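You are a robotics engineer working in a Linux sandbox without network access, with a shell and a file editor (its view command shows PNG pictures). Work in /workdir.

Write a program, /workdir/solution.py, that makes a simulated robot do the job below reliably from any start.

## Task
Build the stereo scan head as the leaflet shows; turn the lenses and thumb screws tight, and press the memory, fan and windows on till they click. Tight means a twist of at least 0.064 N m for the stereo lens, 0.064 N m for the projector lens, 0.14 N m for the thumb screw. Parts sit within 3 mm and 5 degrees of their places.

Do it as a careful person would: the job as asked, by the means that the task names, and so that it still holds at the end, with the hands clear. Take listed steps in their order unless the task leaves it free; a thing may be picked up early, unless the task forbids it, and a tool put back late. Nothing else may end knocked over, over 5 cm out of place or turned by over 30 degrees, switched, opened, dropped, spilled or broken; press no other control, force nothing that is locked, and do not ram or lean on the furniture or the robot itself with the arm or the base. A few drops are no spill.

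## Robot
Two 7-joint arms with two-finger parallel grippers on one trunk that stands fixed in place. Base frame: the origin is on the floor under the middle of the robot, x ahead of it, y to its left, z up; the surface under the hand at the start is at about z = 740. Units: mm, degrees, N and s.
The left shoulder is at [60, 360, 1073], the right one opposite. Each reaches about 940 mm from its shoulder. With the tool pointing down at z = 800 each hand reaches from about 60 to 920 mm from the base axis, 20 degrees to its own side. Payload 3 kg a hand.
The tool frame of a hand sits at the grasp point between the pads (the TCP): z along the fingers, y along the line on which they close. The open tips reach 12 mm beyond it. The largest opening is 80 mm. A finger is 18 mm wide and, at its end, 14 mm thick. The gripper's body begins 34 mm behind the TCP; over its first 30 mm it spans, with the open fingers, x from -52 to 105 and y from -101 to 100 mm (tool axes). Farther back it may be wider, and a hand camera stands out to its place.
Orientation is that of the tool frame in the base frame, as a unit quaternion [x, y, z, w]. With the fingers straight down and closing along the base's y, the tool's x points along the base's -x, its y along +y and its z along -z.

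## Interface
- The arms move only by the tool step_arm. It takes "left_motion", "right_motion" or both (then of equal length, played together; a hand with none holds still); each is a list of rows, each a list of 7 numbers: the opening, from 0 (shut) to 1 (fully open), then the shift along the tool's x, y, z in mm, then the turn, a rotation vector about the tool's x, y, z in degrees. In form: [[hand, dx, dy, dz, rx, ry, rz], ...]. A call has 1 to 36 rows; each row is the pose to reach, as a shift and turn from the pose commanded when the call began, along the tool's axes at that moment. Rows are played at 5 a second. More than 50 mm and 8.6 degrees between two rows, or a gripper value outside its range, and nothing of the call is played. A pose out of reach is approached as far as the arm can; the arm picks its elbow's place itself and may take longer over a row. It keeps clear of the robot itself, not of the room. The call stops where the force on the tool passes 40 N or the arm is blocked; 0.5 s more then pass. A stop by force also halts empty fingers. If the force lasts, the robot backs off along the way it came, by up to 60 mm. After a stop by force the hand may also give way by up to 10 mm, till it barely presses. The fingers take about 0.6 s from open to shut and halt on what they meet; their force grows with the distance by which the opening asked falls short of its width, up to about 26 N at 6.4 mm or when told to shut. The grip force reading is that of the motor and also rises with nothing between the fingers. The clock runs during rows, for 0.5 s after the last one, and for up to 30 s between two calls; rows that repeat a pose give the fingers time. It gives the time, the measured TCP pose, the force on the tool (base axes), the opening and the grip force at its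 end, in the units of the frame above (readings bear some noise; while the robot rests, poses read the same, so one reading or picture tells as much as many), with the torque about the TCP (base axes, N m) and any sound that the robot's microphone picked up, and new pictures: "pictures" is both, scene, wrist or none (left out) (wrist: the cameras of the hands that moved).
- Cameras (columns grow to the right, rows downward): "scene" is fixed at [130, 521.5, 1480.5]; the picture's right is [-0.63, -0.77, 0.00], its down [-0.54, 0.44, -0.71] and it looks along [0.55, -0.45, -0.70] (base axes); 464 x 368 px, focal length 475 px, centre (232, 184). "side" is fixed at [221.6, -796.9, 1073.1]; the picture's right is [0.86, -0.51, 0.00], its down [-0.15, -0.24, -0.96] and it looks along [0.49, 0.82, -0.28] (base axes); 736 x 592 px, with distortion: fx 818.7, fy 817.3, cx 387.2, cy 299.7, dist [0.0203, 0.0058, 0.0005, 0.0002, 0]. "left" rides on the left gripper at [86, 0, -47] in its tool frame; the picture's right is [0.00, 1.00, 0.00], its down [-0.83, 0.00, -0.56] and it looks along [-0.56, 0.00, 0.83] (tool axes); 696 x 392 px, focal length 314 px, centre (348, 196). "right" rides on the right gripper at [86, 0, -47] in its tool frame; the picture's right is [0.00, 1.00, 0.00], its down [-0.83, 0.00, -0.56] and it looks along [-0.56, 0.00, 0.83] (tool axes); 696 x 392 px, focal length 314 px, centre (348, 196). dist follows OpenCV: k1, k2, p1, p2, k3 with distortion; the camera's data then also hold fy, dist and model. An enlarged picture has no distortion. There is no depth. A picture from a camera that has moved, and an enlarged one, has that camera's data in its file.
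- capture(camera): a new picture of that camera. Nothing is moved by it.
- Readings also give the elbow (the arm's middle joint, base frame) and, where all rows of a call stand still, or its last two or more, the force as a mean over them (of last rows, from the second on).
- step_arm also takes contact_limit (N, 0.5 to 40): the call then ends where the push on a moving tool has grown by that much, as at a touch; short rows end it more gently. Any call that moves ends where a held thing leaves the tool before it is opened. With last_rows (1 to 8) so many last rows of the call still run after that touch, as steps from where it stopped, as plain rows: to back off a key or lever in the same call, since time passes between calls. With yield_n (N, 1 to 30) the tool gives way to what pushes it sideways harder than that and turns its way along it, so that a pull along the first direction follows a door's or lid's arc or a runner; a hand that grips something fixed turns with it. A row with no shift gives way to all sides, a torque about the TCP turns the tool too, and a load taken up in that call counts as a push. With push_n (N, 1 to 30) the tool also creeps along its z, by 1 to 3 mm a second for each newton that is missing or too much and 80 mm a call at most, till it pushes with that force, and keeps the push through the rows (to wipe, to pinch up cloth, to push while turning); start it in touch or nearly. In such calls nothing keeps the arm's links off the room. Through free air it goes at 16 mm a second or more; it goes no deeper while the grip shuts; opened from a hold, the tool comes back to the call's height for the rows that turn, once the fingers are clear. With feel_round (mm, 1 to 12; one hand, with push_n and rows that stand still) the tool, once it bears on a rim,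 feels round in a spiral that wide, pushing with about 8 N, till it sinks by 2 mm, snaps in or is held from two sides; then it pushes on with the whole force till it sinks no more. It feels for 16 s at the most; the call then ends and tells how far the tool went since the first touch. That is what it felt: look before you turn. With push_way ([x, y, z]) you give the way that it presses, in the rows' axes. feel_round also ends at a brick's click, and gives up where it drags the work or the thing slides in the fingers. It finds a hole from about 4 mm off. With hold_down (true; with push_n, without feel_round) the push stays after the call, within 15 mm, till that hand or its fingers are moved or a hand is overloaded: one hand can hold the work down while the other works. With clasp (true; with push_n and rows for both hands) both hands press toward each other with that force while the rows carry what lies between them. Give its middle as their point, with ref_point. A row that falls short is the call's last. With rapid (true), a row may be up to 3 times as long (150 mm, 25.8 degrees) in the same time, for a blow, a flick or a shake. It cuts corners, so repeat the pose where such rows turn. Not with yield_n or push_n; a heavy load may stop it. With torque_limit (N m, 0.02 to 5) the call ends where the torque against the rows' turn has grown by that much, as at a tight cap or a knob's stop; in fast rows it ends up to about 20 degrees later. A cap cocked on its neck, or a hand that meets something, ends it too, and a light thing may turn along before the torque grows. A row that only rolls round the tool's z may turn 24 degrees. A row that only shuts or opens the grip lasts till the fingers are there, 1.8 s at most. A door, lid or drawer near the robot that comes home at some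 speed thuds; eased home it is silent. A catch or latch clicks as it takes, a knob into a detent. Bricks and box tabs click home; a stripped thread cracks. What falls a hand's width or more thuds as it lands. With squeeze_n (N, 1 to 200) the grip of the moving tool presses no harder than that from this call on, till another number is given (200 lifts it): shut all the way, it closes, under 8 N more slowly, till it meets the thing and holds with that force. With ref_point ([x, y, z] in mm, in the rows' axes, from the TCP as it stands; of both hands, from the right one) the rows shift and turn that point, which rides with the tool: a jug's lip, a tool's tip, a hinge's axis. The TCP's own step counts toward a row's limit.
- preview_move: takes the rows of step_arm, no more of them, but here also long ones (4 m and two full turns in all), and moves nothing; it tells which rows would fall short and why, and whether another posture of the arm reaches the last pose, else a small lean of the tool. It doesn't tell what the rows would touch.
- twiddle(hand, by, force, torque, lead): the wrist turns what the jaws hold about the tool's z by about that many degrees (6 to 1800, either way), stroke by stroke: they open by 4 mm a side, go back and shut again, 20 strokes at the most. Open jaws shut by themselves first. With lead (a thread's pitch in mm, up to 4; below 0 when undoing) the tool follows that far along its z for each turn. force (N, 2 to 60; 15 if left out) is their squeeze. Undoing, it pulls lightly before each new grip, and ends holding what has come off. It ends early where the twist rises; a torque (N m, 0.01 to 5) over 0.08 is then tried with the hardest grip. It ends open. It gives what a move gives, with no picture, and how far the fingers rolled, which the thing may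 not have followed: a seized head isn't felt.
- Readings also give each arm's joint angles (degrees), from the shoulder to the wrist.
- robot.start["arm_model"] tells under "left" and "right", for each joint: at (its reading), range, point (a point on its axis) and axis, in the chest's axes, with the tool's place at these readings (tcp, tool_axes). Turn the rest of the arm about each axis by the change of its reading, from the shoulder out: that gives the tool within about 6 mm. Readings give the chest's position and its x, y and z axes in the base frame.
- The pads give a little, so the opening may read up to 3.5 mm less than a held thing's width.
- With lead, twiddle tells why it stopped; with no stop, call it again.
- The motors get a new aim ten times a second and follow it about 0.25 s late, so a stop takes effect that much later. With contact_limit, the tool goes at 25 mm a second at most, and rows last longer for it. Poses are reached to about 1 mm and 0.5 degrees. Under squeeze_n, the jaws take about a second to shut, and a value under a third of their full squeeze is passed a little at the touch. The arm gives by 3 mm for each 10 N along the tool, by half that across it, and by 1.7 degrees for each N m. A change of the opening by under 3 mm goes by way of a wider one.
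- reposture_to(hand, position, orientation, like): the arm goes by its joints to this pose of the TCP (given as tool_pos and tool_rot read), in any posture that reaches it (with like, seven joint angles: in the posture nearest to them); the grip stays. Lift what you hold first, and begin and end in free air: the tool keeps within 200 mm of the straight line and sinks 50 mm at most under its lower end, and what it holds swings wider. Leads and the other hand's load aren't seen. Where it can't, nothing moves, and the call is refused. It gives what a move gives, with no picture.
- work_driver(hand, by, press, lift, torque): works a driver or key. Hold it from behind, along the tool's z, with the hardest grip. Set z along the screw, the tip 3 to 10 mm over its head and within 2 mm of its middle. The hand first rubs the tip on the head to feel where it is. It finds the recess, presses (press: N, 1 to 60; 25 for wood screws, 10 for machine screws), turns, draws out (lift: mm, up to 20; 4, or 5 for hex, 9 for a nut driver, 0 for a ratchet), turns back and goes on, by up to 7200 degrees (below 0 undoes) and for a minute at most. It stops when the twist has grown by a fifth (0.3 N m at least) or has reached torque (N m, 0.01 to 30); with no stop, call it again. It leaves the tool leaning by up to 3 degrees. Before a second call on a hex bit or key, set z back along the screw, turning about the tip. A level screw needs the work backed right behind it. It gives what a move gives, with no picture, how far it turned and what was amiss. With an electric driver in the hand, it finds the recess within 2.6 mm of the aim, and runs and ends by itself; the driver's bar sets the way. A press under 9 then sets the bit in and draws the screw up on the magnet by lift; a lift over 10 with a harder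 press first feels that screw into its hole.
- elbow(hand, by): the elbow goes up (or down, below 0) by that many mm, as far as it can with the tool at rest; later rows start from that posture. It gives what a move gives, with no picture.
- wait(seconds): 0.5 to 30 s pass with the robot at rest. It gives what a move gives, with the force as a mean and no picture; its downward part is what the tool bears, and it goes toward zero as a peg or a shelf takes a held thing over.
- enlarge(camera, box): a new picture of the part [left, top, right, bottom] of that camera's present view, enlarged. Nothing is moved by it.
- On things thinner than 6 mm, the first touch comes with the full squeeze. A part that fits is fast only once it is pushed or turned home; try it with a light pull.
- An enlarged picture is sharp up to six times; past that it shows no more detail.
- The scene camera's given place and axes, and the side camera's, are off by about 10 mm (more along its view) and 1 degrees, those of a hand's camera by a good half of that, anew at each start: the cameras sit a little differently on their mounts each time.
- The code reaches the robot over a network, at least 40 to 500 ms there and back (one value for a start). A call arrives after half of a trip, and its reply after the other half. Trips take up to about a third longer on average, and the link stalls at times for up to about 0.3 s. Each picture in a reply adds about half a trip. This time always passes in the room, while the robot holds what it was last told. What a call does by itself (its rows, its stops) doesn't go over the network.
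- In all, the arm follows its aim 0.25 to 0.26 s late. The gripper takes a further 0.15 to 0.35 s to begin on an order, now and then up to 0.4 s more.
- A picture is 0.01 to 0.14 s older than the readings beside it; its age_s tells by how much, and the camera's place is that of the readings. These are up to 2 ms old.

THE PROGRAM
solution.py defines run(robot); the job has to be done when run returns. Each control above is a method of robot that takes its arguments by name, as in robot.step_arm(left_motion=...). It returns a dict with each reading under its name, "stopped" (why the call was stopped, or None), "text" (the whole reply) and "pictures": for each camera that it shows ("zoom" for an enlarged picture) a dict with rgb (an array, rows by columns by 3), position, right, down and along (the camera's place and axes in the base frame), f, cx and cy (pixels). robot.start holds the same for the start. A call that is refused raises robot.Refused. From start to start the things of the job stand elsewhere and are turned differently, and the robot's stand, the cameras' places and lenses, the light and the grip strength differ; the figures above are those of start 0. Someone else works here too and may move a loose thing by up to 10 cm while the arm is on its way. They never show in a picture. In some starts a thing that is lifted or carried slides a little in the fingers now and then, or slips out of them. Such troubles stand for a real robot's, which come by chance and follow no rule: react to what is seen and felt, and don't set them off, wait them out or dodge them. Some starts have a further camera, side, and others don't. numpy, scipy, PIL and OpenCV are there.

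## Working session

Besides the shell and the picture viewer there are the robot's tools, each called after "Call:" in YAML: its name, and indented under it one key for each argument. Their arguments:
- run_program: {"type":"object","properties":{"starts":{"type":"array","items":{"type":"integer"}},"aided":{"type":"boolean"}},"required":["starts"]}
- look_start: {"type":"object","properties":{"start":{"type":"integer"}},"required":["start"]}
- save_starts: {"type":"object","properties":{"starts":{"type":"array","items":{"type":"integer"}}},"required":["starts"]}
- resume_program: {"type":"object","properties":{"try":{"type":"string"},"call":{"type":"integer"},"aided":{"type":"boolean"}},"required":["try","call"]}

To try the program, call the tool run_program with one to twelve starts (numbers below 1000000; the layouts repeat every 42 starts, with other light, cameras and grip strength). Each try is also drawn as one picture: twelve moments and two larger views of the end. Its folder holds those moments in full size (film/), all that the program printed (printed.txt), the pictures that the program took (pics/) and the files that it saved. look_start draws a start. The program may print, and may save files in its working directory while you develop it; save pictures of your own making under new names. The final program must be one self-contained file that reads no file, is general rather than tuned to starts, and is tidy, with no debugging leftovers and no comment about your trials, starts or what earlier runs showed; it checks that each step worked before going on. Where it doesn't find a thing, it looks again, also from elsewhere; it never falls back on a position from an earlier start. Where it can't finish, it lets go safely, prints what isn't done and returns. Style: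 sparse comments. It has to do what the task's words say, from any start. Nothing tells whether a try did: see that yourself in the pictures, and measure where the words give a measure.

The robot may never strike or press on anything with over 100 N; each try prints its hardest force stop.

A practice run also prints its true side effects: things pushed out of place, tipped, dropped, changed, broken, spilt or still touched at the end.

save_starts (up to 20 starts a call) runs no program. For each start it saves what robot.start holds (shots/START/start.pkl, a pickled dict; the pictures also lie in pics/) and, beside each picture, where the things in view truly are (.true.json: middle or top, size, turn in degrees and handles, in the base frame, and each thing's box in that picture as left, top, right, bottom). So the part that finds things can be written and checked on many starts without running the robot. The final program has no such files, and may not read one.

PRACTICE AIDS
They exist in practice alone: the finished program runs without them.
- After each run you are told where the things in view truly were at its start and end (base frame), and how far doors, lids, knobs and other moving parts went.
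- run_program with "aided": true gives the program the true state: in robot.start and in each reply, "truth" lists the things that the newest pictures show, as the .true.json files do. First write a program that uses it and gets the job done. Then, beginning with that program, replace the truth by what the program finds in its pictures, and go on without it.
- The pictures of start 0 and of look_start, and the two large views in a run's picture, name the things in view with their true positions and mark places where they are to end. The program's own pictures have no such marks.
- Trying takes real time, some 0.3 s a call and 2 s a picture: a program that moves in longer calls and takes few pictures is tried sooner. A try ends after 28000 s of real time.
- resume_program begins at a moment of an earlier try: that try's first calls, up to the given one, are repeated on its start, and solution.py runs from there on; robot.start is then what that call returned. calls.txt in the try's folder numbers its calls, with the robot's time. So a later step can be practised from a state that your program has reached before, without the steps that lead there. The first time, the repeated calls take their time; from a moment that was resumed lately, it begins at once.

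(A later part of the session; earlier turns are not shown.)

```bash
cd /workdir && cat src/e_x_rescue.py src/g_run.py
```

```text
# ---------------------------------------------------------------- planning for a thing that has fallen over

@functools.lru_cache(None)
def fine_surface(kind):
    return surface(kind.solids, min(1.5, kind.radius / 12))


def frame_of(y, z):
    T = np.eye(4)
    T[:3, 1:3] = np.c_[unit(y), unit(z - (z @ unit(y)) * unit(y))]
    T[:3, 0] = np.cross(T[:3, 1], T[:3, 2])
    return T


def pinch(points, normals, x, z):
    """Shuts the pads on points in the tool's axes, with the TCP at x, z: the cost, the middle along y and the width."""
    dx, y, dz = (points - [x, 0, z]).T
    between = (np.abs(dx) < 10.5) & (dz < 13)
    under = between & (dz > -7)
    if not under.any() or dz.min() < -30:
        return None
    low, high = y[under].min(), y[under].max()
    sure = under & (np.abs(dx) < 8) & (dz > -5) & (dz < 11.2)
    touch = [np.c_[dx, dz][sure & (np.abs(y - side) < 0.3) & (k * normals[:, 1] > 0.95)] for k, side in ((-1, low), (1, high))]
    if not (len(touch[0]) and len(touch[1])) or high - low > 66 or np.abs(y[between] - (low + high) / 2).max() > (high - low) / 2 + 3:
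        return None
    start, end = np.maximum(*(t.min(0) for t in touch)), np.minimum(*(t.max(0) for t in touch))
    extent = np.linalg.norm(end - start)
    if (end - start).min() < -0.5 or extent < 3:
        return None
    return max(0, 12 - extent) ** 2 / 25 + max(0, start[1] - 5) ** 2 / 6, (low + high) / 2, high - low


def pinches(kind, T):
    """Ways to grip the thing as it lies, as plans without an arm."""
    (points, normals), up = fine_surface(kind), T[2, :3]
    axes = [k * np.eye(3)[i] for k in (-1, 1) for i in ((2,) if kind.round else (0, 1, 2))]
    if kind.round:
        axes += [pose(yaw=yaw)[:3, 1] for yaw in range(0, 360, 30)]
    floor = (points @ up).min()
    for y in (y for y in axes if abs(y @ up) < 0.5):
        for lean in range(-60, 61, 10):
            R = frame_of(y, -up) @ turn([0, lean, 0])
            local, facing, rise = points @ R[:3, :3], normals @ R[:3, :3], up @ R[:3, :3]
            middle, half = (local.max(0) + local.min(0)) / 2, np.ptp(local, axis=0) / 2
            for x in middle[0] + np.linspace(-1, 1, 7) * (half[0] + 1):
                lowest = (floor - rise[0] * x - rise[1] * middle[1] + 9 * abs(rise[0])) / rise[2] - 12
                for z in lowest + np.array([0.3, 2, 4.5, 7.5, 11, 15, 20, 27, 36]) / rise[2]:
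                    found = pinch(local, facing, x, z)
                    if found:
                        cost = found[0] + abs(lean) / 40 + 4 * abs(y @ up) + abs(x - middle[0]) / 30
                        yield Plan(cost, grasp=R @ pose(x, found[1], z), width=round(found[2], 1))


def scoops(kind, T):
    """Loose grips across the thing's middle from any side, good only for moving it."""
    points = apply(T, fine_surface(kind)[0])
    for yaw, lean, share in patch(range(0, 360, 15), range(-60, 61, 10), (0.1, 0.35)):
        level = points[:, 2].min() + share * np.ptp(points[:, 2]) + 9 * (math.cos(math.radians(lean)) + abs(math.sin(math.radians(lean))))
        H = hand_pose((*points.mean(0)[:2], level), yaw, lean) @ pose(z=-3)
        x, y, z = apply(inv(H), points).T
        across = y[(np.abs(x) < 10.5) & (z < 13)]
        if z.min() > -30 and len(across) and np.ptp(across) < 66:
            yield Plan(abs(lean) / 40 + np.ptp(across) / 8, grasp=inv(T) @ H @ pose(y=(across.min() + across.max()) / 2), width=round(np.ptp(across)), loose=True)


def awkward(arm, hands):
    """An extra cost for leaning poses near the ends of the wrist's ranges."""
    return np.array([max(0, abs(arm.wrist_turn(H)) - 125) / 8 + 60 * max(0, arm.forearm(H)[2] - 0.85) for H in hands])


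def pickups(arm, T, ways, obstacles):
    """Those of the ways that this arm can take without touching anything, the cheapest first."""
    found = []
    for width in {round(w.width) for w in ways}:
        some = [w for w in ways if round(w.width) == width]
        for margin, penalty in MARGINS:
            hands, opening = [T @ w.grasp for w in some], width + 2 * margin
            cost = stance_cost(arm, hands, opening, obstacles, 0.1) + awkward(arm, hands) + penalty
            for back in (8, 20):
                able = np.flatnonzero(np.isfinite(cost))
                cost[able] += 0.2 * stance_cost(arm, [backed(hands[i], back) for i in able], opening, obstacles)
            found += [w._replace(cost=w.cost + c, arm=arm, margin=margin) for w, c in zip(some, cost) if c < np.inf]
            some = [w for w, c in zip(some, cost) if c > 4]
    return sorted(found, key=lambda w: w.cost)


def lying_flat(kind, T):
    """The nearest attitude in which the thing lies on one of its faces; if it is round, with its y level."""
    up = T[2, :3]
    if kind.round:
        T = T @ pose(yaw=math.degrees(math.atan2(up[1], up[0])))
        up = T[2, :3]
    faces = [k * axis for axis in np.eye(3) for k in (-1, 1)]
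    if kind is SCREW:
        faces[-1] = np.array([0.875, 0, 0.485])
    face = T[:3, :3] @ max(faces, key=lambda f: f @ up)
    return turn(unit(np.cross(face, [0, 0, 1])) * math.degrees(math.acos(min(face[2], 1.0)))) @ T


def settled(kind, T):
    """The pose as seen, made exact where the thing lies flat, and on the table, the chassis or the cover."""
    half, flat = pose(z=kind.height / 2), lying_flat(kind, T)
    if kind.round:
        T = T @ pose(yaw=math.degrees(math.atan2(T[2, 1], T[2, 0])))
    if np.linalg.norm(rotvec_of(flat @ inv(T))) < 4.5:
        T = pose(*((T @ half)[:3, 3] - (flat @ half)[:3, 3])) @ flat
    lowest = T[2, 3] if tilt_of(T) < 0.1 else apply(T, kind.skin)[:, 2].min()
    gap = min(lowest - TABLE - np.array([0, 16, 73, 89]), key=abs)
    return raised(T, -gap) if abs(gap) < 2 or lowest < TABLE else T


def resting(kind, T, spot):
    """The pose T moved so that the thing touches the table, with its middle over the spot."""
    points = apply(T, kind.skin)
    return pose(*(spot[:2, 3] - points.mean(0)[:2]), TABLE - points[:, 2].min()) @ T


def set_down(kind, way, attitude, spot, obstacles):
    """The way, with the thing let go at the spot in that attitude at some yaw, or so near it that it settles there."""
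    down = (attitude @ way.grasp)[:3, 2]
    lean, size = 180 - tilt_of(attitude @ way.grasp), np.ptp(apply(attitude, kind.skin), axis=0)
    slack = min(20, 0.6 * math.degrees(math.atan2(size[:2].min(), size[2])))
    best = NO_PLAN
    for tip in (t for t in np.linspace(0, slack, 3) if t <= lean < 60 + t):
        tipped = turn(tip * unit(np.cross(down, [0, 0, -1]))) @ attitude
        goals = [resting(kind, pose(yaw=yaw_of(spot) + yaw) @ tipped, spot) for yaw in range(0, 360, 360 if kind is COVER else 30)]
        hands = [T @ way.grasp for T in goals]
        cost = way.cost + tip / 5 + stance_cost(way.arm, hands, way.width + 10, obstacles, 1) + awkward(way.arm, hands)
        best = cheapest([best, way._replace(cost=cost.min(), goal=goals[cost.argmin()])])
    return best


def fit_in(way, goal, period, obstacles):
    """The way, with the thing taken straight to its goal."""
    goals = [goal @ pose(yaw=yaw) for yaw in range(0, 360, period or 15)]
    hands = [T @ way.grasp for T in goals]
    if tilt_of(hands[0]) < 142:
        return NO_PLAN
    cost = way.cost + (180 - tilt_of(hands[0])) / 12 + stance_cost(way.arm, hands, way.width + 6, obstacles)
    return way._replace(cost=cost.min(), goal=goals[cost.argmin()])


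def top_grasps(kind):
    low, top = kind.grip[1:3]
    return [Plan(abs(pitch) / 10 + max(0, 12 - (top - tips)) ** 2 / 18, grasp=G, width=grip_width(kind, yaw))
            for yaw in range(0, 360, 30 if kind.round else 90) if grip_width(kind, yaw)
            for pitch in (0, -15, 15, -30, 30) for tips in np.arange(low, top - 5, 2.0)
            for G in [grasp_pose(kind, yaw, tips, pitch)] if clears(kind, G)]


def hands_apart(way, other):
    """The room between two hands on one thing, while the second comes and the first goes."""
    D, room = inv(way.grasp) @ other.grasp, np.inf
    for back in (0, 5, 14, 35, 80):
        for still, moving, T in ((way, other, D), (other, way, inv(D))):
            if room > 0:
                room = min(room, signed_distance(hand_solids(still.width), apply(T, hand_skin(moving.width + 7) - [0, 0, back])).min())
    return room


def meeting(kind, way, other, obstacles):
    """The cost and the thing's pose at which two hands, one from each side, can both hold it."""
    a, b = way.grasp[:3, 2], other.grasp[:3, 2]
    base = inv(frame_of(way.arm.sign * (b - a), a + b + 0.01 * way.grasp[:3, 0])) @ pose(z=-kind.height / 2)
    turns = [turn([roll, 0, 0]) @ turn([0, angle, 0]) @ base for roll in (0, -20, 20) for angle in range(0, 360, 20)]
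    turns = [T for T in turns if max((T @ w.grasp)[2, 2] for w in (way, other)) < 0.2]
    best = np.inf, None
    for level in range(860, 1001, 35) if turns else ():
        poses = [pose(x, 0, level) @ T for x in (540, 600) for T in turns]
        cost = (level - 860) / 70
        for w, back in ((way, 0), (way, 70), (other, 0), (other, 90)):
            hands = [T @ w.grasp @ pose(z=-back) for T in poses]
            cost = cost + stance_cost(w.arm, hands, 80, obstacles, 20) + awkward(w.arm, hands)
        best = min(best, (cost.min(), poses[cost.argmin()]), key=lambda b: b[0])
    return best


def handover(kind, ways, takers, obstacles, bound):
    """The cheapest of the ways, under the bound, from which the other hand can take the thing from its top."""
    pairs = []
    for way in ways[:150]:
        fitting = []
        for other in takers:
            if way.cost + other.cost < bound and other.arm is not way.arm and way.grasp[:3, 2] @ other.grasp[:3, 2] < 0.2 and len(fitting) < 6:
                room = hands_apart(way, other)
                if room > 0.8:
                    fitting.append((way.cost + other.cost + 8 * math.exp(-room / 2.5), way, other))
        pairs += fitting
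    best = NO_PLAN
    for tries, (cost, way, other) in enumerate(sorted(pairs, key=lambda p: p[0])[:200:4]):
        if cost + 2 > min(bound, best.cost) or best.arm and tries > 10:
            break
        extra, at = meeting(kind, way, other, obstacles)
        best = cheapest([best, way._replace(cost=cost + extra, goal=at, handover=other._replace(margin=3.5))])
    return best


def rescue(kind, T, arms, goal, spot, obstacles, relay=True):
    """A plan that rights the thing lying at T: with one hand, by a handover, or by way of a freer place. A thing
    that cannot stand goes straight to its goal."""
    def finish(way):
        return fit_in(way, goal, kind.period, obstacles) if kind in RACKED else set_down(kind, way, np.eye(4), spot, obstacles)

    def first(ways, then):
        best = NO_PLAN
        for way in ways:
            best = cheapest([best, then(way)]) if way.cost + 1 < best.cost else best
        return best

    def possible(ways):
        return sorted((w for arm in arms for w in pickups(arm, T, ways, obstacles)), key=lambda w: w.cost)

    def moved(way, there):
        return way._replace(goal=there, cost=way.cost + stance_cost(way.arm, [there @ way.grasp], way.width + 10, obstacles, -1.5)[0])

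    ways = possible(list(pinches(kind, T)))
    best = first(ways, finish)
    if kind is COVER:
        return best
    if best.cost > 9:
        takers = sorted((finish(w._replace(arm=arm)) for w in top_grasps(kind) for arm in arms), key=lambda w: w.cost)
        best = cheapest([best, handover(kind, ways, takers, obstacles, best.cost)])
    if relay and ways and best.cost > ways[0].cost + 14:
        for yaw in (0, 90, 180, 270):
            there = resting(kind, pose(yaw=yaw) @ lying_flat(kind, T), spot)
            way = first(ways[:40], lambda w: moved(w, there))
            if way.cost < best.cost:
                onward = rescue(kind, there, arms, goal, spot, obstacles, False).cost
                best = cheapest([best, way._replace(cost=onward + way.cost / 2 + 4)])
    if relay and not best.arm:
        poses = [resting(kind, pose(yaw=yaw) @ T, spot) for yaw in range(0, 360, 45)]
        best = first(possible(list(scoops(kind, T))), lambda w: cheapest(moved(w, there) for there in poses))
    return best


def run(robot):
    job = Job(robot)
    try:
        job.survey()
        for step in STEPS:
            job.fit_part(step)
    except (Trouble, robot.Refused) as reason:
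        print(f'Stopped, because {reason}. Not done:', ', '.join(step.name for step in STEPS if step.name not in job.named))
    job.finish()
```

```bash
cd /workdir && sed -n 1,330p src/f_job.py
```

```text
# ---------------------------------------------------------------- the job

Step = collections.namedtuple('Step', 'name kind base u entry rest seat click twist')

# A part goes on its base at u along it. Its foot enters at the level `entry`, comes to `rest` under a light
# push and ends at `seat`, clicked home or turned tight.
STEPS = [Step(*s) for s in (
    ('board', BOARD, 'chassis', -62, 31, 25, 25, False, 0),
    ('heat sink', SINK, 'board', -13, 11, 3.1, 3.1, False, 0),
    ('memory', MEMORY, 'board', 22, 9.3, 6.8, 1.6, True, 0),
    ('fan', FAN, 'heat sink', 0, 20, 17, 16, True, 0),
    ('projector', PROJECTOR, 'chassis', 18, 23, 16, 16, False, 0),
    ('left camera', CAMERA, 'chassis', -125, 23, 16, 16, False, 0),
    ('right camera', CAMERA, 'chassis', 125, 23, 16, 16, False, 0),
    ('slide', SLIDE, 'projector', 0, 30, 23.5, 23.5, False, 0),
    ('projector lens', BEAM_LENS, 'projector', 0, 39, 26.4, 24, False, 0.064),
    ('left lens', LENS, 'left camera', 0, 33, 30.2, 28, False, 0.064),
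    ('right lens', LENS, 'right camera', 0, 33, 30.2, 28, False, 0.064),
    ('cartridge', CARTRIDGE, 'chassis', 89, 26, 16, 16, False, 0),
    ('texture camera', TEXTURE, 'chassis', 58, 23, 16, 16, False, 0),
    ('cover', COVER, 'chassis', 0, 28, 16, 16, False, 0),
    ('left screw', SCREW, 'cover', -170, 73, 67, 61, False, 0.14),
    ('right screw', SCREW, 'cover', 170, 73, 67, 61, False, 0.14),
    ('left red window', RED, 'cover', -125, 73, 69.3, 68, True, 0),
    ('white window', WHITE, 'cover', 18, 73, 69.3, 68, True, 0),
    ('green window', GREEN, 'cover', 58, 73, 69.3, 68, True, 0),
    ('right red window', RED, 'cover', 125, 73, 69.3, 68, True, 0))]

# Kind, how many, and the side on which they are laid out (0: either).
KIT = ((COVER, 1, 0), (FULL_RACK, 1, 1), (BOARD, 1, 1), (SINK, 1, 1), (FAN, 1, 1), (RED, 2, 1), (GREEN, 1, 1), (WHITE, 1, 1),
       (PROJECTOR, 1, -1), (CAMERA, 2, -1), (TEXTURE, 1, -1), (CARTRIDGE, 1, -1), (SLIDE, 1, -1), (LENS, 2, -1), (BEAM_LENS, 1, -1))

# The left hand's place, yaw and pitch for the first pictures; the right hand mirrors them.
SURVEY = ((540, 270, 1000, 0, 0), (690, 350, 970, -90, 0), (690, 110, 915, -90, -10), (620, 70, 915, 0, 15),
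          (690, 110, 915, 75, 0), (680, 150, 930, 75, -28), (740, 200, 940, 0, 0), (650, 110, 1000, 0, 25))

# Places over which to look for a thing that is missing.
STATIONS = np.array([(x, k * y, TABLE + 15) for x, y in ((600, 140), (600, 400), (820, 130), (800, 400), (620, 620)) for k in (1, -1)])

PAD_PLANE = turn([90, 0, 0])
PITCH = 0.9  # of the threads


class Bench:
    """Where things are, and moving the hands among them."""

    def __init__(self, robot):
        self.arms = [Arm(robot, 'left'), Arm(robot, 'right')]
        self.things, self.named, self.astray = [], {}, False
        self.leaflet = self.cover_spot = None

    def obstacles(self, *left_out):
        return Obstacles([t for t in self.things if t not in left_out], self.leaflet)

    def blockers(self, near, subjects):
        return [(t.T, t.kind.solids) for t in self.things if t not in subjects and distance(t.T, near) < t.kind.radius + 150]

    def loose(self, kind):
        return [t for t in self.things if t.kind is kind and t not in self.named.values()]

    def vacant(self, T):
        return 460 < T[0, 3] < 960 and not any(t.covers(T[:3, 3]) for t in self.things)

    def park(self, arm):
        home = hand_pose((480, 430 * arm.sign, 1030), 0)
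        if np.linalg.norm(arm.aim[:3, 3] - home[:3, 3]) > 20:
            arm.move(raised(arm.aim, max(0, 900 - arm.aim[2, 3])), home, speed=48)
        if arm.wound():
            arm.unwind()

    def make_way(self, arm):
        for other in self.arms:
            if other is not arm or arm.wound():
                self.park(other)

    def travel(self, arm, goal, opening=None):
        """Up, across and down, just high enough to clear everything, even if the load should sag."""
        points = hand_skin(round(max(arm.width, opening or 0)))
        if arm.held:
            points = np.r_[points, apply(inv(arm.at) @ raised(arm.held.T, -20), arm.held.kind.skin)]
        obstacles = self.obstacles(arm.held)
        for attempt in range(2):
            lowest = max(arm.aim[2, 3], goal[2, 3])
            for level in np.arange(lowest, max(lowest, 960) + 1, 10):
                start, end = (raised(T, level - T[2, 3]) for T in (arm.aim, goal))
                if obstacles.clearance(np.array([apply(T, points) for T in arm.between(start, end, 10)])).min() > 14:
                    break
            if arm.move((start, 25), (end, 30 if arm.held else 40), (goal, 20), opening=opening):
                return
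            self.park(arm)
        raise Trouble('the way is blocked')

    def look(self, arm, target=None, radius=0.0, subjects=()):
        view = arm.look(target, radius)
        view.blockers += self.blockers(arm.at, subjects)
        return view

    def look_at(self, arm, thing, margin=18):
        return self.look(arm, thing.middle, thing.kind.radius + margin, [thing])

    def vantage(self, arm, thing, wish):
        """The wished pose of the hand, or else one from which the neighbours hide less of the thing."""
        points, blockers, obstacles = apply(thing.T, thing.kind.skin), self.blockers(thing.T, [thing]), self.obstacles()
        above = [hand_pose(thing.middle + [0, 0, 110], yaw_of(wish @ DOWN) + yaw) @ pose(-x) for yaw in range(0, 360, 45) for x in (20, 50)]
        poses = [wish] + [H for H, cost in zip(above, stance_cost(arm, above, 80, obstacles)) if cost < 2]
        return max(poses, key=lambda H: min(0.75, unhidden(points, apply(H, CAMERA_AT), blockers).mean()))

    def viewpoints(self, point, span, pitches):
        """An arm and three poses from which its camera, `span` away, sees the point from different sides."""
        arm, obstacles = self.arms[int(point[1] < 0)], self.obstacles()
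        for tried in (pitches, (5, 20, 35)):
            poses = [hand_pose(point, yaw, pitch) @ pose(*-(CAMERA_AT + span * CAMERA_WAY)) for yaw in range(0, 360, 30) for pitch in tried]
            poses = [H for H, cost in zip(poses, stance_cost(arm, poses, 80, obstacles) + awkward(arm, poses)) if cost < 2.5]
            if len(poses) > 3:
                break
        ball, blockers = point + patch([-8, 8], [-8, 8], [0, 8]), self.blockers(pose(*point), ())
        worth = np.array([0.1 + unhidden(ball, apply(H, CAMERA_AT), blockers).mean() - abs(arm.wrist_turn(H)) / 2000 for H in poses])
        ways, chosen = np.array([H[:3, :3] @ CAMERA_WAY for H in poses]), []
        for _ in range(min(3, len(poses))):
            chosen.append(worth.argmax())
            worth = worth * np.minimum(np.linalg.norm(ways - ways[chosen[-1]], axis=1), 0.9)
        return arm, sorted((poses[i] for i in chosen), key=arm.wrist_turn, reverse=bool(arm.wrist_turn(arm.at) > 0))

    def look_round(self, point, radius=None, span=260):
        """Three views of the point: close ones, `radius` wide, or else wide ones from above."""
        arm, poses = self.viewpoints(point, *((170, (-20, 0, 20)) if radius else (span, (-20, -5))))
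        self.make_way(arm)
        views = []
        for H in poses:
            self.travel(arm, H, opening=80)
            views.append(self.look(arm, point if radius else None, radius))
        return views

    def survey(self):
        views = {}
        for arm in self.arms:
            self.park(arm)
        for arm in self.arms:
            s = arm.sign
            views[s] = []
            for x, y, z, yaw, pitch in SURVEY:
                arm.move(hand_pose((x, y * s, z), yaw * s, pitch))
                views[s].append(arm.look())
            self.park(arm)
            found = find(CHASSIS, views[s][:1], TABLE) or find(CHASSIS, views[s], TABLE)
            if not found:
                raise Trouble('the chassis is nowhere to be seen')
            chassis = calibrate(views[s][:-1], found[0][1])
        self.named['chassis'] = Thing(CHASSIS, chassis)
        self.things.append(self.named['chassis'])
        self.leaflet = find_leaflet([views[1][-1], views[-1][-1]])
        for kind, count, side in KIT:
            seen = [views[side][i] for i in (0, 1, 6)] if side else views[-1][:-1]
            for score, T in find(kind, seen, TABLE, lambda T: self.vacant(T) and T[1, 3] * side >= 0)[:count]:
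                if score > 0.38:
                    self.enter(kind, T)
        for kind, count, side in KIT:
            for _ in range(count - len(self.loose(RACK if kind is FULL_RACK else kind))):
                self.seek(kind, np.array([650 if side else 840, 250 * side, TABLE]))

    def enter(self, kind, T):
        if kind is FULL_RACK:
            self.things += [Thing(RACK, T), Thing(MEMORY, T @ pose(z=18))] + [Thing(SCREW, T @ pose(u, 0, 6.2)) for u in (-36, -76)]
        else:
            self.things.append(Thing(kind, T))

    def examine(self, kind, point):
        """Looks closely at the point, and enters the thing if it is there. Tells whether it was."""
        for _ in range(2):
            views = self.look_round(point, kind.radius + kind.height / 2 + 14)
            if len(views) < 2:
                break
            middle = (places(kind, views, self.things, self.leaflet, point, 24, 2) or [(0, point)])[0][1]
            T = Sighting(kind, views, middle, self.obstacles()).recognise()
            if T is not None:
                thing = Thing(kind, settled(kind, T))
                if all(np.linalg.norm(t.middle - thing.middle) > 9 or t.kind is not kind for t in self.things):
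                    self.things.append(thing)
                    return True
            if np.linalg.norm(middle - point) < 12:
                break
            point = middle
        return False

    def spot_large(self, kind, views, last):
        """Enters the cover or the full rack if the wide views show it. Tells whether they do."""
        for score, T in find(kind, views, TABLE, self.vacant, 90)[:1]:
            note('   spot', kind.name, score, T[:3, 3])
            if score > 0.5:
                self.enter(kind, T)
                return True
        T = None if last is None else Sighting(kind, views, last[:3, 3], self.obstacles()).follow(raised(last, -40), 90, 40)
        if T is not None:
            self.enter(kind, settled(kind, T))
        return T is not None

    def seek(self, kind, near, last=None):
        """Looks for a thing round the point `near`, then all over the table. `last` is the pose from which it fell."""
        tried = []
        for centre in [np.array([*near[:2], TABLE + 15])] + sorted(STATIONS, key=lambda s: np.linalg.norm(s - near)):
            views = self.look_round(centre, span=330 if kind is COVER else 260)
            if not views:
                continue
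            if kind in (COVER, FULL_RACK):
                if self.spot_large(kind, views, last):
                    return
                continue
            for score, point in places(kind, views, self.things, self.leaflet, centre, 240, 6):
                note('   place', kind.name, score, point)
                if all(np.linalg.norm(point - p) > 20 for p in tried):
                    tried.append(point)
                    if self.examine(kind, point):
                        return
        raise Trouble(f'the {kind.name} is nowhere to be seen')

    def follow_rack(self):
        """Finds the rack anew, and with it what stands in it. Tells whether it had moved."""
        rack, = self.loose(RACK)
        load = [t for t in self.things if t is rack or t.kind in RACKED and tilt_of(t.T) < 1 and rack.covers(t.middle)]
        self.things = [t for t in self.things if t not in load]
        views = self.look_round(rack.middle)
        self.things += load
        starts = (search(RACK.model, rack.T @ pose(yaw=yaw), views, 120, 4.0) for yaw in range(-40, 41, 5))
        T, score = max((settle(RACK, T, views, 5, 5) for T in starts), key=lambda found: found[1])
        note('   rack', score, T[:3, 3], yaw_of(T), rack.T[:3, 3], yaw_of(rack.T))
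        shift = T @ inv(rack.T)
        if score < 0.45 or distance(T, rack.T) < 4 and abs(yaw_of(shift)) < 4:
            return False
        for thing in load:
            thing.T = shift @ thing.T
        return True

    def relocate(self):
        """Finds the chassis anew, and with it all that is on it."""
        arm, chassis = self.arms[1], self.named['chassis']
        body = self.named.get('cover', chassis)
        self.make_way(arm)
        views = []
        for u in (-90, 90):
            self.travel(arm, hand_pose(apply(chassis.T, [u, -30, 185]), yaw_of(chassis.T) + 90), opening=80)
            views.append(self.look(arm, subjects=[body]))
        T, score = settle(body.kind, body.T, views, 6, 2)
        if score < 0.45:
            views = self.look_round(body.middle, span=330)
            for view in views:
                view.blockers = view.blockers[:1]
            score, T = max([(score, T)] + find(body.kind, views, body.T[2, 3]), key=lambda found: found[0])
        if score < 0.35:
            raise Trouble('the chassis is nowhere to be seen')
        note('relocate', score, (inv(body.T) @ T)[:2, 3], yaw_of(inv(body.T) @ T))
        shift = T @ inv(body.T)
        for thing in self.named.values():
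            thing.T = shift @ thing.T
        self.astray = False


class Job(Bench):
    def choose(self, thing, start, goal, pitches=PITCHES):
        obstacles = self.obstacles(thing)
        return cheapest(plan(arm, thing.kind, start, goal, obstacles, pitches) for arm in self.arms)

    def free_spot(self, thing):
        if thing.kind is COVER:
            return self.cover_spot
        others = np.concatenate([apply(t.T, t.kind.skin) for t in self.things if t is not thing])[:, :2]
        spots = patch(np.arange(520, 640, 10), np.arange(-150, 151, 15), [TABLE])
        room = np.linalg.norm(spots[:, None, :2] - others, axis=-1).min(1)
        return pose(*spots[(np.minimum(room, 125) - 0.05 * np.abs(spots[:, 1])).argmax()])

    def draw_near(self, cover, goal):
        """A plan that draws the cover over the table to within upright reach."""
        obstacles, middle = self.obstacles(cover), grasp_pose(COVER, 0, 55, 0)
        way = cheapest(plan_stretch(arm, cover.T, obstacles) for arm in self.arms)
        spots = [pose(-dx, dy) @ cover.T for dx in range(0, 121, 10) for dy in range(-160, 161, 20)]
        spots.sort(key=lambda T: 0.05 * distance(T, cover.T) - min(15, max(a.spare_reach(T @ middle) for a in self.arms)))
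        for T in spots if way.arm else ():
            swept = np.array([apply(raised(cover.T + t * (T - cover.T), 18), COVER.skin) for t in np.linspace(0.2, 1, 9)])
            if (way.arm.reaches(T @ way.grasp, 12) and (obstacles.clearance(swept) > np.linspace(5, 17, 9)).all()
                    and stance_cost(way.arm, [T @ way.grasp], 76, obstacles) < 5 and self.choose(cover, T, goal).cost < 6):
                return way._replace(goal=T)
        return NO_PLAN

    def route_upright(self, thing, goal):
        """A plan that takes the thing to its goal, or else to a place on the table from which that is easier."""
        direct = self.choose(thing, thing.T, goal)
        if thing.kind in RACKED or direct.arm and tilt_of(direct.grasp) > 179:
            return direct
        if thing.kind is COVER:
            return direct if direct.cost < 3 else cheapest([self.draw_near(thing, goal), direct._replace(cost=direct.cost + 20)])
        best, total = direct, direct.cost - 2.5
        for yaw in {yaw_of(goal), yaw_of(thing.T)} if thing.kind.period else (0,):
            spot = self.free_spot(thing) @ pose(yaw=yaw)
            onward = self.choose(thing, spot, goal).cost
            first = self.choose(thing, thing.T, spot) if onward < total else NO_PLAN
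            if first.arm and onward + first.cost / 4 < total:
                best, total = first, onward + first.cost / 4
        return best

    def route(self, thing, goal):
        """The next move: this thing, or else a neighbour that is in the way, and its plan."""
        way = self.route_upright(thing, goal) if thing.stands else NO_PLAN
        if not way.arm:
            way = rescue(thing.kind, thing.T, self.arms, goal, self.free_spot(thing), self.obstacles(thing))
        if way.arm:
            return thing, way
        near = [t for t in self.things if t.stands and t.kind.grip and t.kind not in (*RACKED, COVER) and t is not thing and t not in self.named.values()]
        for other in sorted(near, key=lambda t: distance(t.T, thing.T))[:3]:
            way = self.choose(other, other.T, self.free_spot(other) @ pose(yaw=yaw_of(other.T)))
            if way.arm and distance(other.T, thing.T) < 130:
                return other, way
        raise Trouble(f'there is no way to grip the {thing.kind.name}')

    def approach(self, thing, way):
        """Goes over the thing and looks. Tells whether it lies as the plan took it to."""
        arm, kind, before = way.arm, thing.kind, thing.T
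        self.make_way(arm)
        over, opening = backed(thing.T @ way.grasp, 45), min(80, way.width + 2 * way.margin)
        stands = [self.vantage(arm, thing, over)]
        if kind is MEMORY and thing.stands:
            stands.insert(0, raised(over, 15) @ pose(y=50 * np.sign(over[:2, 1] @ (arm.shoulder - thing.middle)[:2])))
        views = []
        for H in stands:
            self.travel(arm, H, opening)
            views.append(self.look_at(arm, thing))
        if thing.stands:
            T, score = settle(kind, thing.T, views, *((10, 3) if kind is COVER else (5, 8)))
            thing.T = along_stripes(T, views[-1]) if kind is SLIDE else T
        else:
            score, T = refine(kind, thing.T, views)
            note('   still there', score, np.linalg.norm(Thing(kind, T).middle - thing.middle))
```

```bash
cd /workdir && sed -n 331,620p src/f_job.py
```

```text
            score = score - 0.15 if np.linalg.norm(Thing(kind, T).middle - thing.middle) < 4 else 0
        if score < 0.45:
            thing.T = before
            raise Missing(f'the {kind.name} is not where it was')
        if distance(before, thing.T) > 3 or abs(wrap(yaw_of(thing.T) - yaw_of(before))) > 5:
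            return False
        if H is not over:
            self.travel(arm, over)
        return True

    def shut_on(self, thing, way, goal):
        arm = way.arm
        arm.grip(0)
        if not max(0 if way.loose else way.width - 4, 0.25 * way.width, 1.2) < arm.width < way.width + 3:
            raise Lost(f'the {thing.kind.name} is not gripped')
        dx, _, dz = (inv(goal) @ arm.at)[:3, 3]
        arm.take(thing, inv(way.grasp @ pose(dx, 0, dz)))

    def close_on(self, thing, way):
        arm, goal = way.arm, thing.T @ way.grasp
        thin = apply(thing.T, thing.kind.skin)[:, 2].max() - apply(goal, hand_skin(0))[:, 2].min() < 4
        stop = raised(goal, 2 * thin)
        if not arm.move((backed(stop, 22), 10), (stop, 5), contact_limit=8) and np.linalg.norm((arm.at - stop)[:3, 3]) > 2.5:
            raise Lost(f'the fingers met something at the {thing.kind.name}')
        if not arm.reply['stopped']:
            arm.home_in(stop, 0.5)
        if thin:
            arm.press(1.5, 9)
        self.shut_on(thing, way, goal)

    def note_hold(self, arm):
        """Keeps how the camera sees the held thing, so as to tell later whether it has slid."""
        thing = arm.held
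        view = self.look_at(arm, thing, 30)
        T = fit(thing.kind.model, thing.T, [view], np.array([2, 2, 0.3, 0.02, 0.02, 0.05]), arm.at @ pose(z=5) @ PAD_PLANE)
        arm.seen = inv(arm.at) @ T
        if thing.kind is SLIDE and thing.stands:
            note('   stripes', yaw_of(inv(T) @ along_stripes(T, view)))
            arm.take(thing, arm.hold @ inv(T) @ along_stripes(T, view))
        note('   in hand', support(thing.kind.model, T, [view])[0])

    def pick(self, thing, way):
        self.close_on(thing, way)
        self.note_hold(way.arm)
        way.arm.move((raised(way.arm.aim, 25), 6))

    def drag(self, thing, way):
        arm, shift = way.arm, way.goal @ inv(thing.T)
        self.close_on(thing, way)
        start = raised(arm.aim, 1.5)
        arm.move((start, 2), (shift @ start, 8), contact_limit=12)
        self.release(arm)

    def check_hold(self, arm):
        """Looks whether the held thing has slid down in the fingers, and allows for it. Tells by how much."""
        thing = arm.held
        view, model, T = self.look_at(arm, thing, 30), thing.kind.model, arm.at @ arm.seen
        drop = max(np.arange(0, 24, 0.7), key=lambda d: support(model, raised(T, -d), [view])[0] - 0.08 * (d > 1.5))
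        now = fit(model, raised(T, -drop), [view], np.array([0.05, 0.05, 3, 1e-4, 1e-4, 1e-4]), reaches=(1.0, 0.7))
        drop, score = T[2, 3] - now[2, 3], support(model, now, [view])[0]
        note('   SLID' if drop > 0.9 else '   sag', drop, score)
        if drop > 0.9:
            arm.slid(drop)
        return drop if score > 0.45 else np.inf

    def release(self, arm):
        """Sets the held thing down on what is just below it."""
        thing = arm.held
        arm.press(3, 10)
        arm.press(1, 4)
        arm.let_go(5)
        thing.T = upright(thing.T, TABLE) if tilt_of(thing.T) < 25 else thing.T
        arm.move((backed(arm.aim, 35), 10))

    def put_down(self, arm, goal):
        thing = arm.held
        self.travel(arm, raised(goal, 30) @ inv(arm.hold))
        self.check_hold(arm)
        arm.move((raised(goal, 4) @ inv(arm.hold), 5), contact_limit=4)
        self.release(arm)
        if tilt_of(goal) > 1 or thing.kind in RACKED:
            self.find_anew(thing)

    def lay_aside(self, arm):
        thing = arm.held
        spot, way = self.free_spot(thing), Plan(0, arm, inv(arm.hold), width=arm.width)
        options = (set_down(thing.kind, way, T, spot, self.obstacles(thing)) for T in (np.eye(4), lying_flat(thing.kind, thing.T)))
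        self.put_down(arm, thing.stood if thing.stood is not None else next((w.goal for w in options if w.arm), resting(thing.kind, thing.T, spot)))

    def find_anew(self, thing):
        self.things.remove(thing)
        if thing.kind is COVER or not self.examine(thing.kind, thing.middle):
            self.seek(thing.kind, thing.middle, thing.T)

    def hand_over(self, thing, way):
        """The other hand takes the held thing from its top."""
        giver, other, taker = way.arm, way.handover, way.handover.arm
        self.travel(giver, way.goal @ inv(giver.hold))
        views, aside = [self.look_at(giver, thing, 25)], pose(y=70 * taker.sign)
        try:
            far, near = (thing.T @ other.grasp @ pose(z=-back) for back in (80, 40))
            self.travel(taker, aside @ far, other.width + 2 * other.margin)
            for H in (far, near):
                taker.move((H, 15), contact_limit=6)
                views.append(self.look_at(taker, thing, 25))
                views[-1].blockers.append((giver.at, hand_solids(giver.width)))
            T = Sighting(thing.kind, views, thing.middle, self.obstacles(thing)).follow(thing.T, 14, 12)
            if T is None:
                raise Regrip(f'the {thing.kind.name} is not to be seen in the fingers')
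            note('   seen in hand', (inv(thing.T) @ T)[:3, 3], rotvec_of(inv(thing.T) @ T))
            giver.take(thing, inv(giver.at) @ T)
            goal = T @ other.grasp
            if hands_apart(way._replace(grasp=inv(giver.hold)), other) < -0.5:
                raise Regrip(f'the {thing.kind.name} has slid in the fingers')
            if not taker.move((goal @ pose(z=-25), 8), (goal, 4), contact_limit=4):
                raise Regrip('the hands have met')
            taker.home_in(goal, 0.5)
            self.shut_on(thing, other, goal)
        except Trouble as reason:
            taker.let_go()
            self.withdraw(taker)
            raise Regrip(reason)
        giver.let_go()
        self.withdraw(giver)
        self.note_hold(taker)

    def withdraw(self, arm):
        back = arm.aim @ pose(z=-70)
        arm.move((back, 10), (pose(y=70 * arm.sign) @ back, 25))
        self.park(arm)

    def sight(self, arm, step, spin):
        """From over the place, with the part in hand: the place at its base's foot, as the picture shows it."""
        thing, base = arm.held, self.named[step.base]
        offset = pose(step.u, 0, 0, spin)
        hover = raised(base.T @ offset, 110 if thing.kind is COVER else step.entry + 35)
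        self.travel(arm, hover @ inv(arm.hold))
        if self.check_hold(arm) > 6 and thing.kind not in RACKED:
            raise Regrip(f'the {step.name} has slid in the fingers')
        if thing.kind is COVER:
            return base.T @ offset
        view = self.look(arm, apply(base.T @ offset, [0, 0, step.entry]), thing.kind.radius + 30, [base])
        model = base.kind.model
        T = fit(model, search(model, base.T, [view], 3), [view], FLAT * [1, 1, 1, 1, 1, 1e-4 if base.kind.radius > 100 else 1])
        if support(model, T, [view])[0] < 0.35:
            self.astray = True
            raise Regrip(f'the {base.kind.name} is not where it was')
        return T @ offset

    def lower_in(self, arm, step, place, spiral):
        """Lets the held part down into its place, feeling for it if need be. Tells whether it went in."""
        def is_in():
            x, y, z = (inv(place) @ arm.held.T)[:3, 3]
            note('   level', np.array([x, y, z - step.rest]), rotvec_of(inv(place) @ arm.held.T))
            return z < step.rest + 1.1 and math.hypot(x, y) < 3.5
        above = raised(place, step.entry + 3) @ inv(arm.hold)
        if arm.move((above, 8), contact_limit=6):
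            arm.home_in(above)
        arm.clicked = False
        arm.press(4, int(step.entry - step.rest) + 9, yield_n=1.5)
        if is_in() or self.check_hold(arm) > 0.9 and is_in():
            return True
        arm.press(7, 6, yield_n=1.5)
        if is_in():
            return True
        arm.press(6, 4, feel_round=spiral)
        return is_in() or self.check_hold(arm) > 0.9 and is_in()

    def click(self, arm, step, place):
        for force in (8, 14, 20, 26):
            if not arm.clicked:
                arm.press(force, 6)
                note('   pressed', (inv(place) @ arm.held.T)[:3, 3] - [0, 0, step.seat])
        if not arm.clicked:
            raise Trouble(f'the {step.name} does not click')

    def tighten(self, arm, step, place):
        """Turns the held part home with an upright hand. Gives the arm that did it."""
        thing = arm.held
        if tilt_of(arm.at) < 178:
            arm.let_go()
            thing.T = raised(place, step.rest)
            arm.move((raised(arm.aim, 20), 8))
            way = self.choose(thing, thing.T, thing.T, [0])
            if not way.arm:
                raise Trouble(f'the {step.name} is out of reach')
            self.approach(thing, way)
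            self.close_on(thing, way)
            arm = way.arm
        start, depth, rolled = arm.at[:3, 3].copy(), step.rest - step.seat, 0
        full = depth / PITCH * 360
        for by in [360] + [720] * 9:
            arm.twiddle(by=by, force=15, torque=1.6 * step.twist, lead=PITCH)
            rolled += arm.reply['fingers rolled']
            if arm.reply['stopped']:
                if rolled > 0.6 * full:
                    return arm
                arm.twiddle(by=-max(rolled, 60), force=15, lead=-PITCH)
                rolled = 0
            goal = arm.aim.copy()
            goal[:3, 3] = start - [0, 0, 0.7 * depth * min(1, rolled / full)]
            arm.home_in(goal, 0.6)
        raise Trouble(f'the {step.name} does not get tight')

    def is_home(self, arm, thing, step, place):
        """Looks whether the part, let go, sits in its place."""
        view = self.look_at(arm, thing)
        thing.T = fit(thing.kind.model, thing.T, [view])
        if thing.kind is SLIDE:
            thing.T = along_stripes(thing.T, view)
        off = 0 if not thing.kind.period else abs(wrap(yaw_of(inv(place) @ thing.T), thing.kind.period))
        note('   left', (inv(place) @ thing.T)[:2, 3], off, support(thing.kind.model, thing.T, [view])[0])
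        return support(thing.kind.model, thing.T, [view])[0] > 0.45 and distance(place, thing.T) < 3 and off < (2.5 if thing.kind is SLIDE else 4.5)

    def insert(self, arm, step, spin):
        """Puts the held part in. Tells whether it is done."""
        thing = arm.held
        for spiral in (2, 3, 4):
            place = self.sight(arm, step, spin)
            if self.lower_in(arm, step, place, spiral):
                break
            arm.move((raised(arm.aim, 12), 4))
        else:
            raise Regrip(f'the {step.name} does not go in')
        if step.click:
            self.click(arm, step, place)
        arm.press(1, 5)
        if step.twist:
            arm = self.tighten(arm, step, place)
        else:
            arm.let_go()
        thing.T = upright(thing.T, place[2, 3] + step.seat)
        arm.move((raised(arm.aim, 20), 8), (raised(arm.aim, 45), 15))
        return self.is_home(arm, thing, step, place) or step.click or step.twist

    def carry(self, thing, way, step, goal):
        """Carries out the plan. Tells whether that has finished the step."""
        home = thing.kind is step.kind and np.linalg.norm(((way.handover or way).goal - goal)[:3, 3]) < 1
        if thing.stands and thing.T[2, 3] < TABLE + 1 and thing.kind not in RACKED:
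            thing.stood = thing.T
            self.cover_spot = thing.T if thing.kind is COVER else self.cover_spot
            if thing.kind is COVER and not home and abs(way.grasp[0, 3]) + 200 * abs(way.grasp[2, 1]) > 20:
                return self.drag(thing, way)
        self.pick(thing, way)
        try:
            if way.handover:
                self.hand_over(thing, way)
                way = way.handover
            return self.insert(way.arm, step, yaw_of(inv(goal) @ way.goal)) if home else self.put_down(way.arm, way.goal)
        except Regrip as reason:
            note('REGRIP', reason)
            self.lay_aside(way.arm)

    def fit_part(self, step):
        self.astray |= step.kind is COVER
        for attempt in range(16):
            if self.astray:
                self.relocate()
            goal = self.named[step.base].T @ pose(step.u, 0, step.rest)
            thing = min(self.loose(step.kind), key=lambda t: self.choose(t, t.T, goal).cost if t.kind is SCREW and t.stands else distance(t.T, goal) * t.stands)
            thing, way = self.route(thing, goal)
            note(step.name, '/', thing.kind.name, 'handover' if way.handover else 'final' if distance(way.goal, goal) < 1 else 'relay', way.arm.side, way.cost, way.grasp[:3, 3], lean_and_yaw(thing.T @ way.grasp), way.margin, way.width, way.loose)
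            try:
                if self.approach(thing, way) and self.carry(thing, way, step, goal):
                    self.named[step.name] = thing
                    return
            except Lost as reason:
                note('LOST', reason)
                for arm in self.arms:
                    if arm.at[2, 3] < 1000:
                        arm.let_go(4)
                        arm.move((backed(arm.aim, 40), 10))
                if not (isinstance(reason, Missing) and thing.kind in RACKED and self.follow_rack()):
                    self.things.remove(thing)
                    self.seek(thing.kind, thing.middle, thing.T)
        raise Trouble(f'the {step.name} does not get into its place')

    def finish(self):
        """Sets down whatever is held, and draws both hands clear."""
        for arm in self.arms:
            with contextlib.suppress(Trouble):
                if arm.held:
                    self.lay_aside(arm)
            with contextlib.suppress(Trouble):
                self.park(arm)
```

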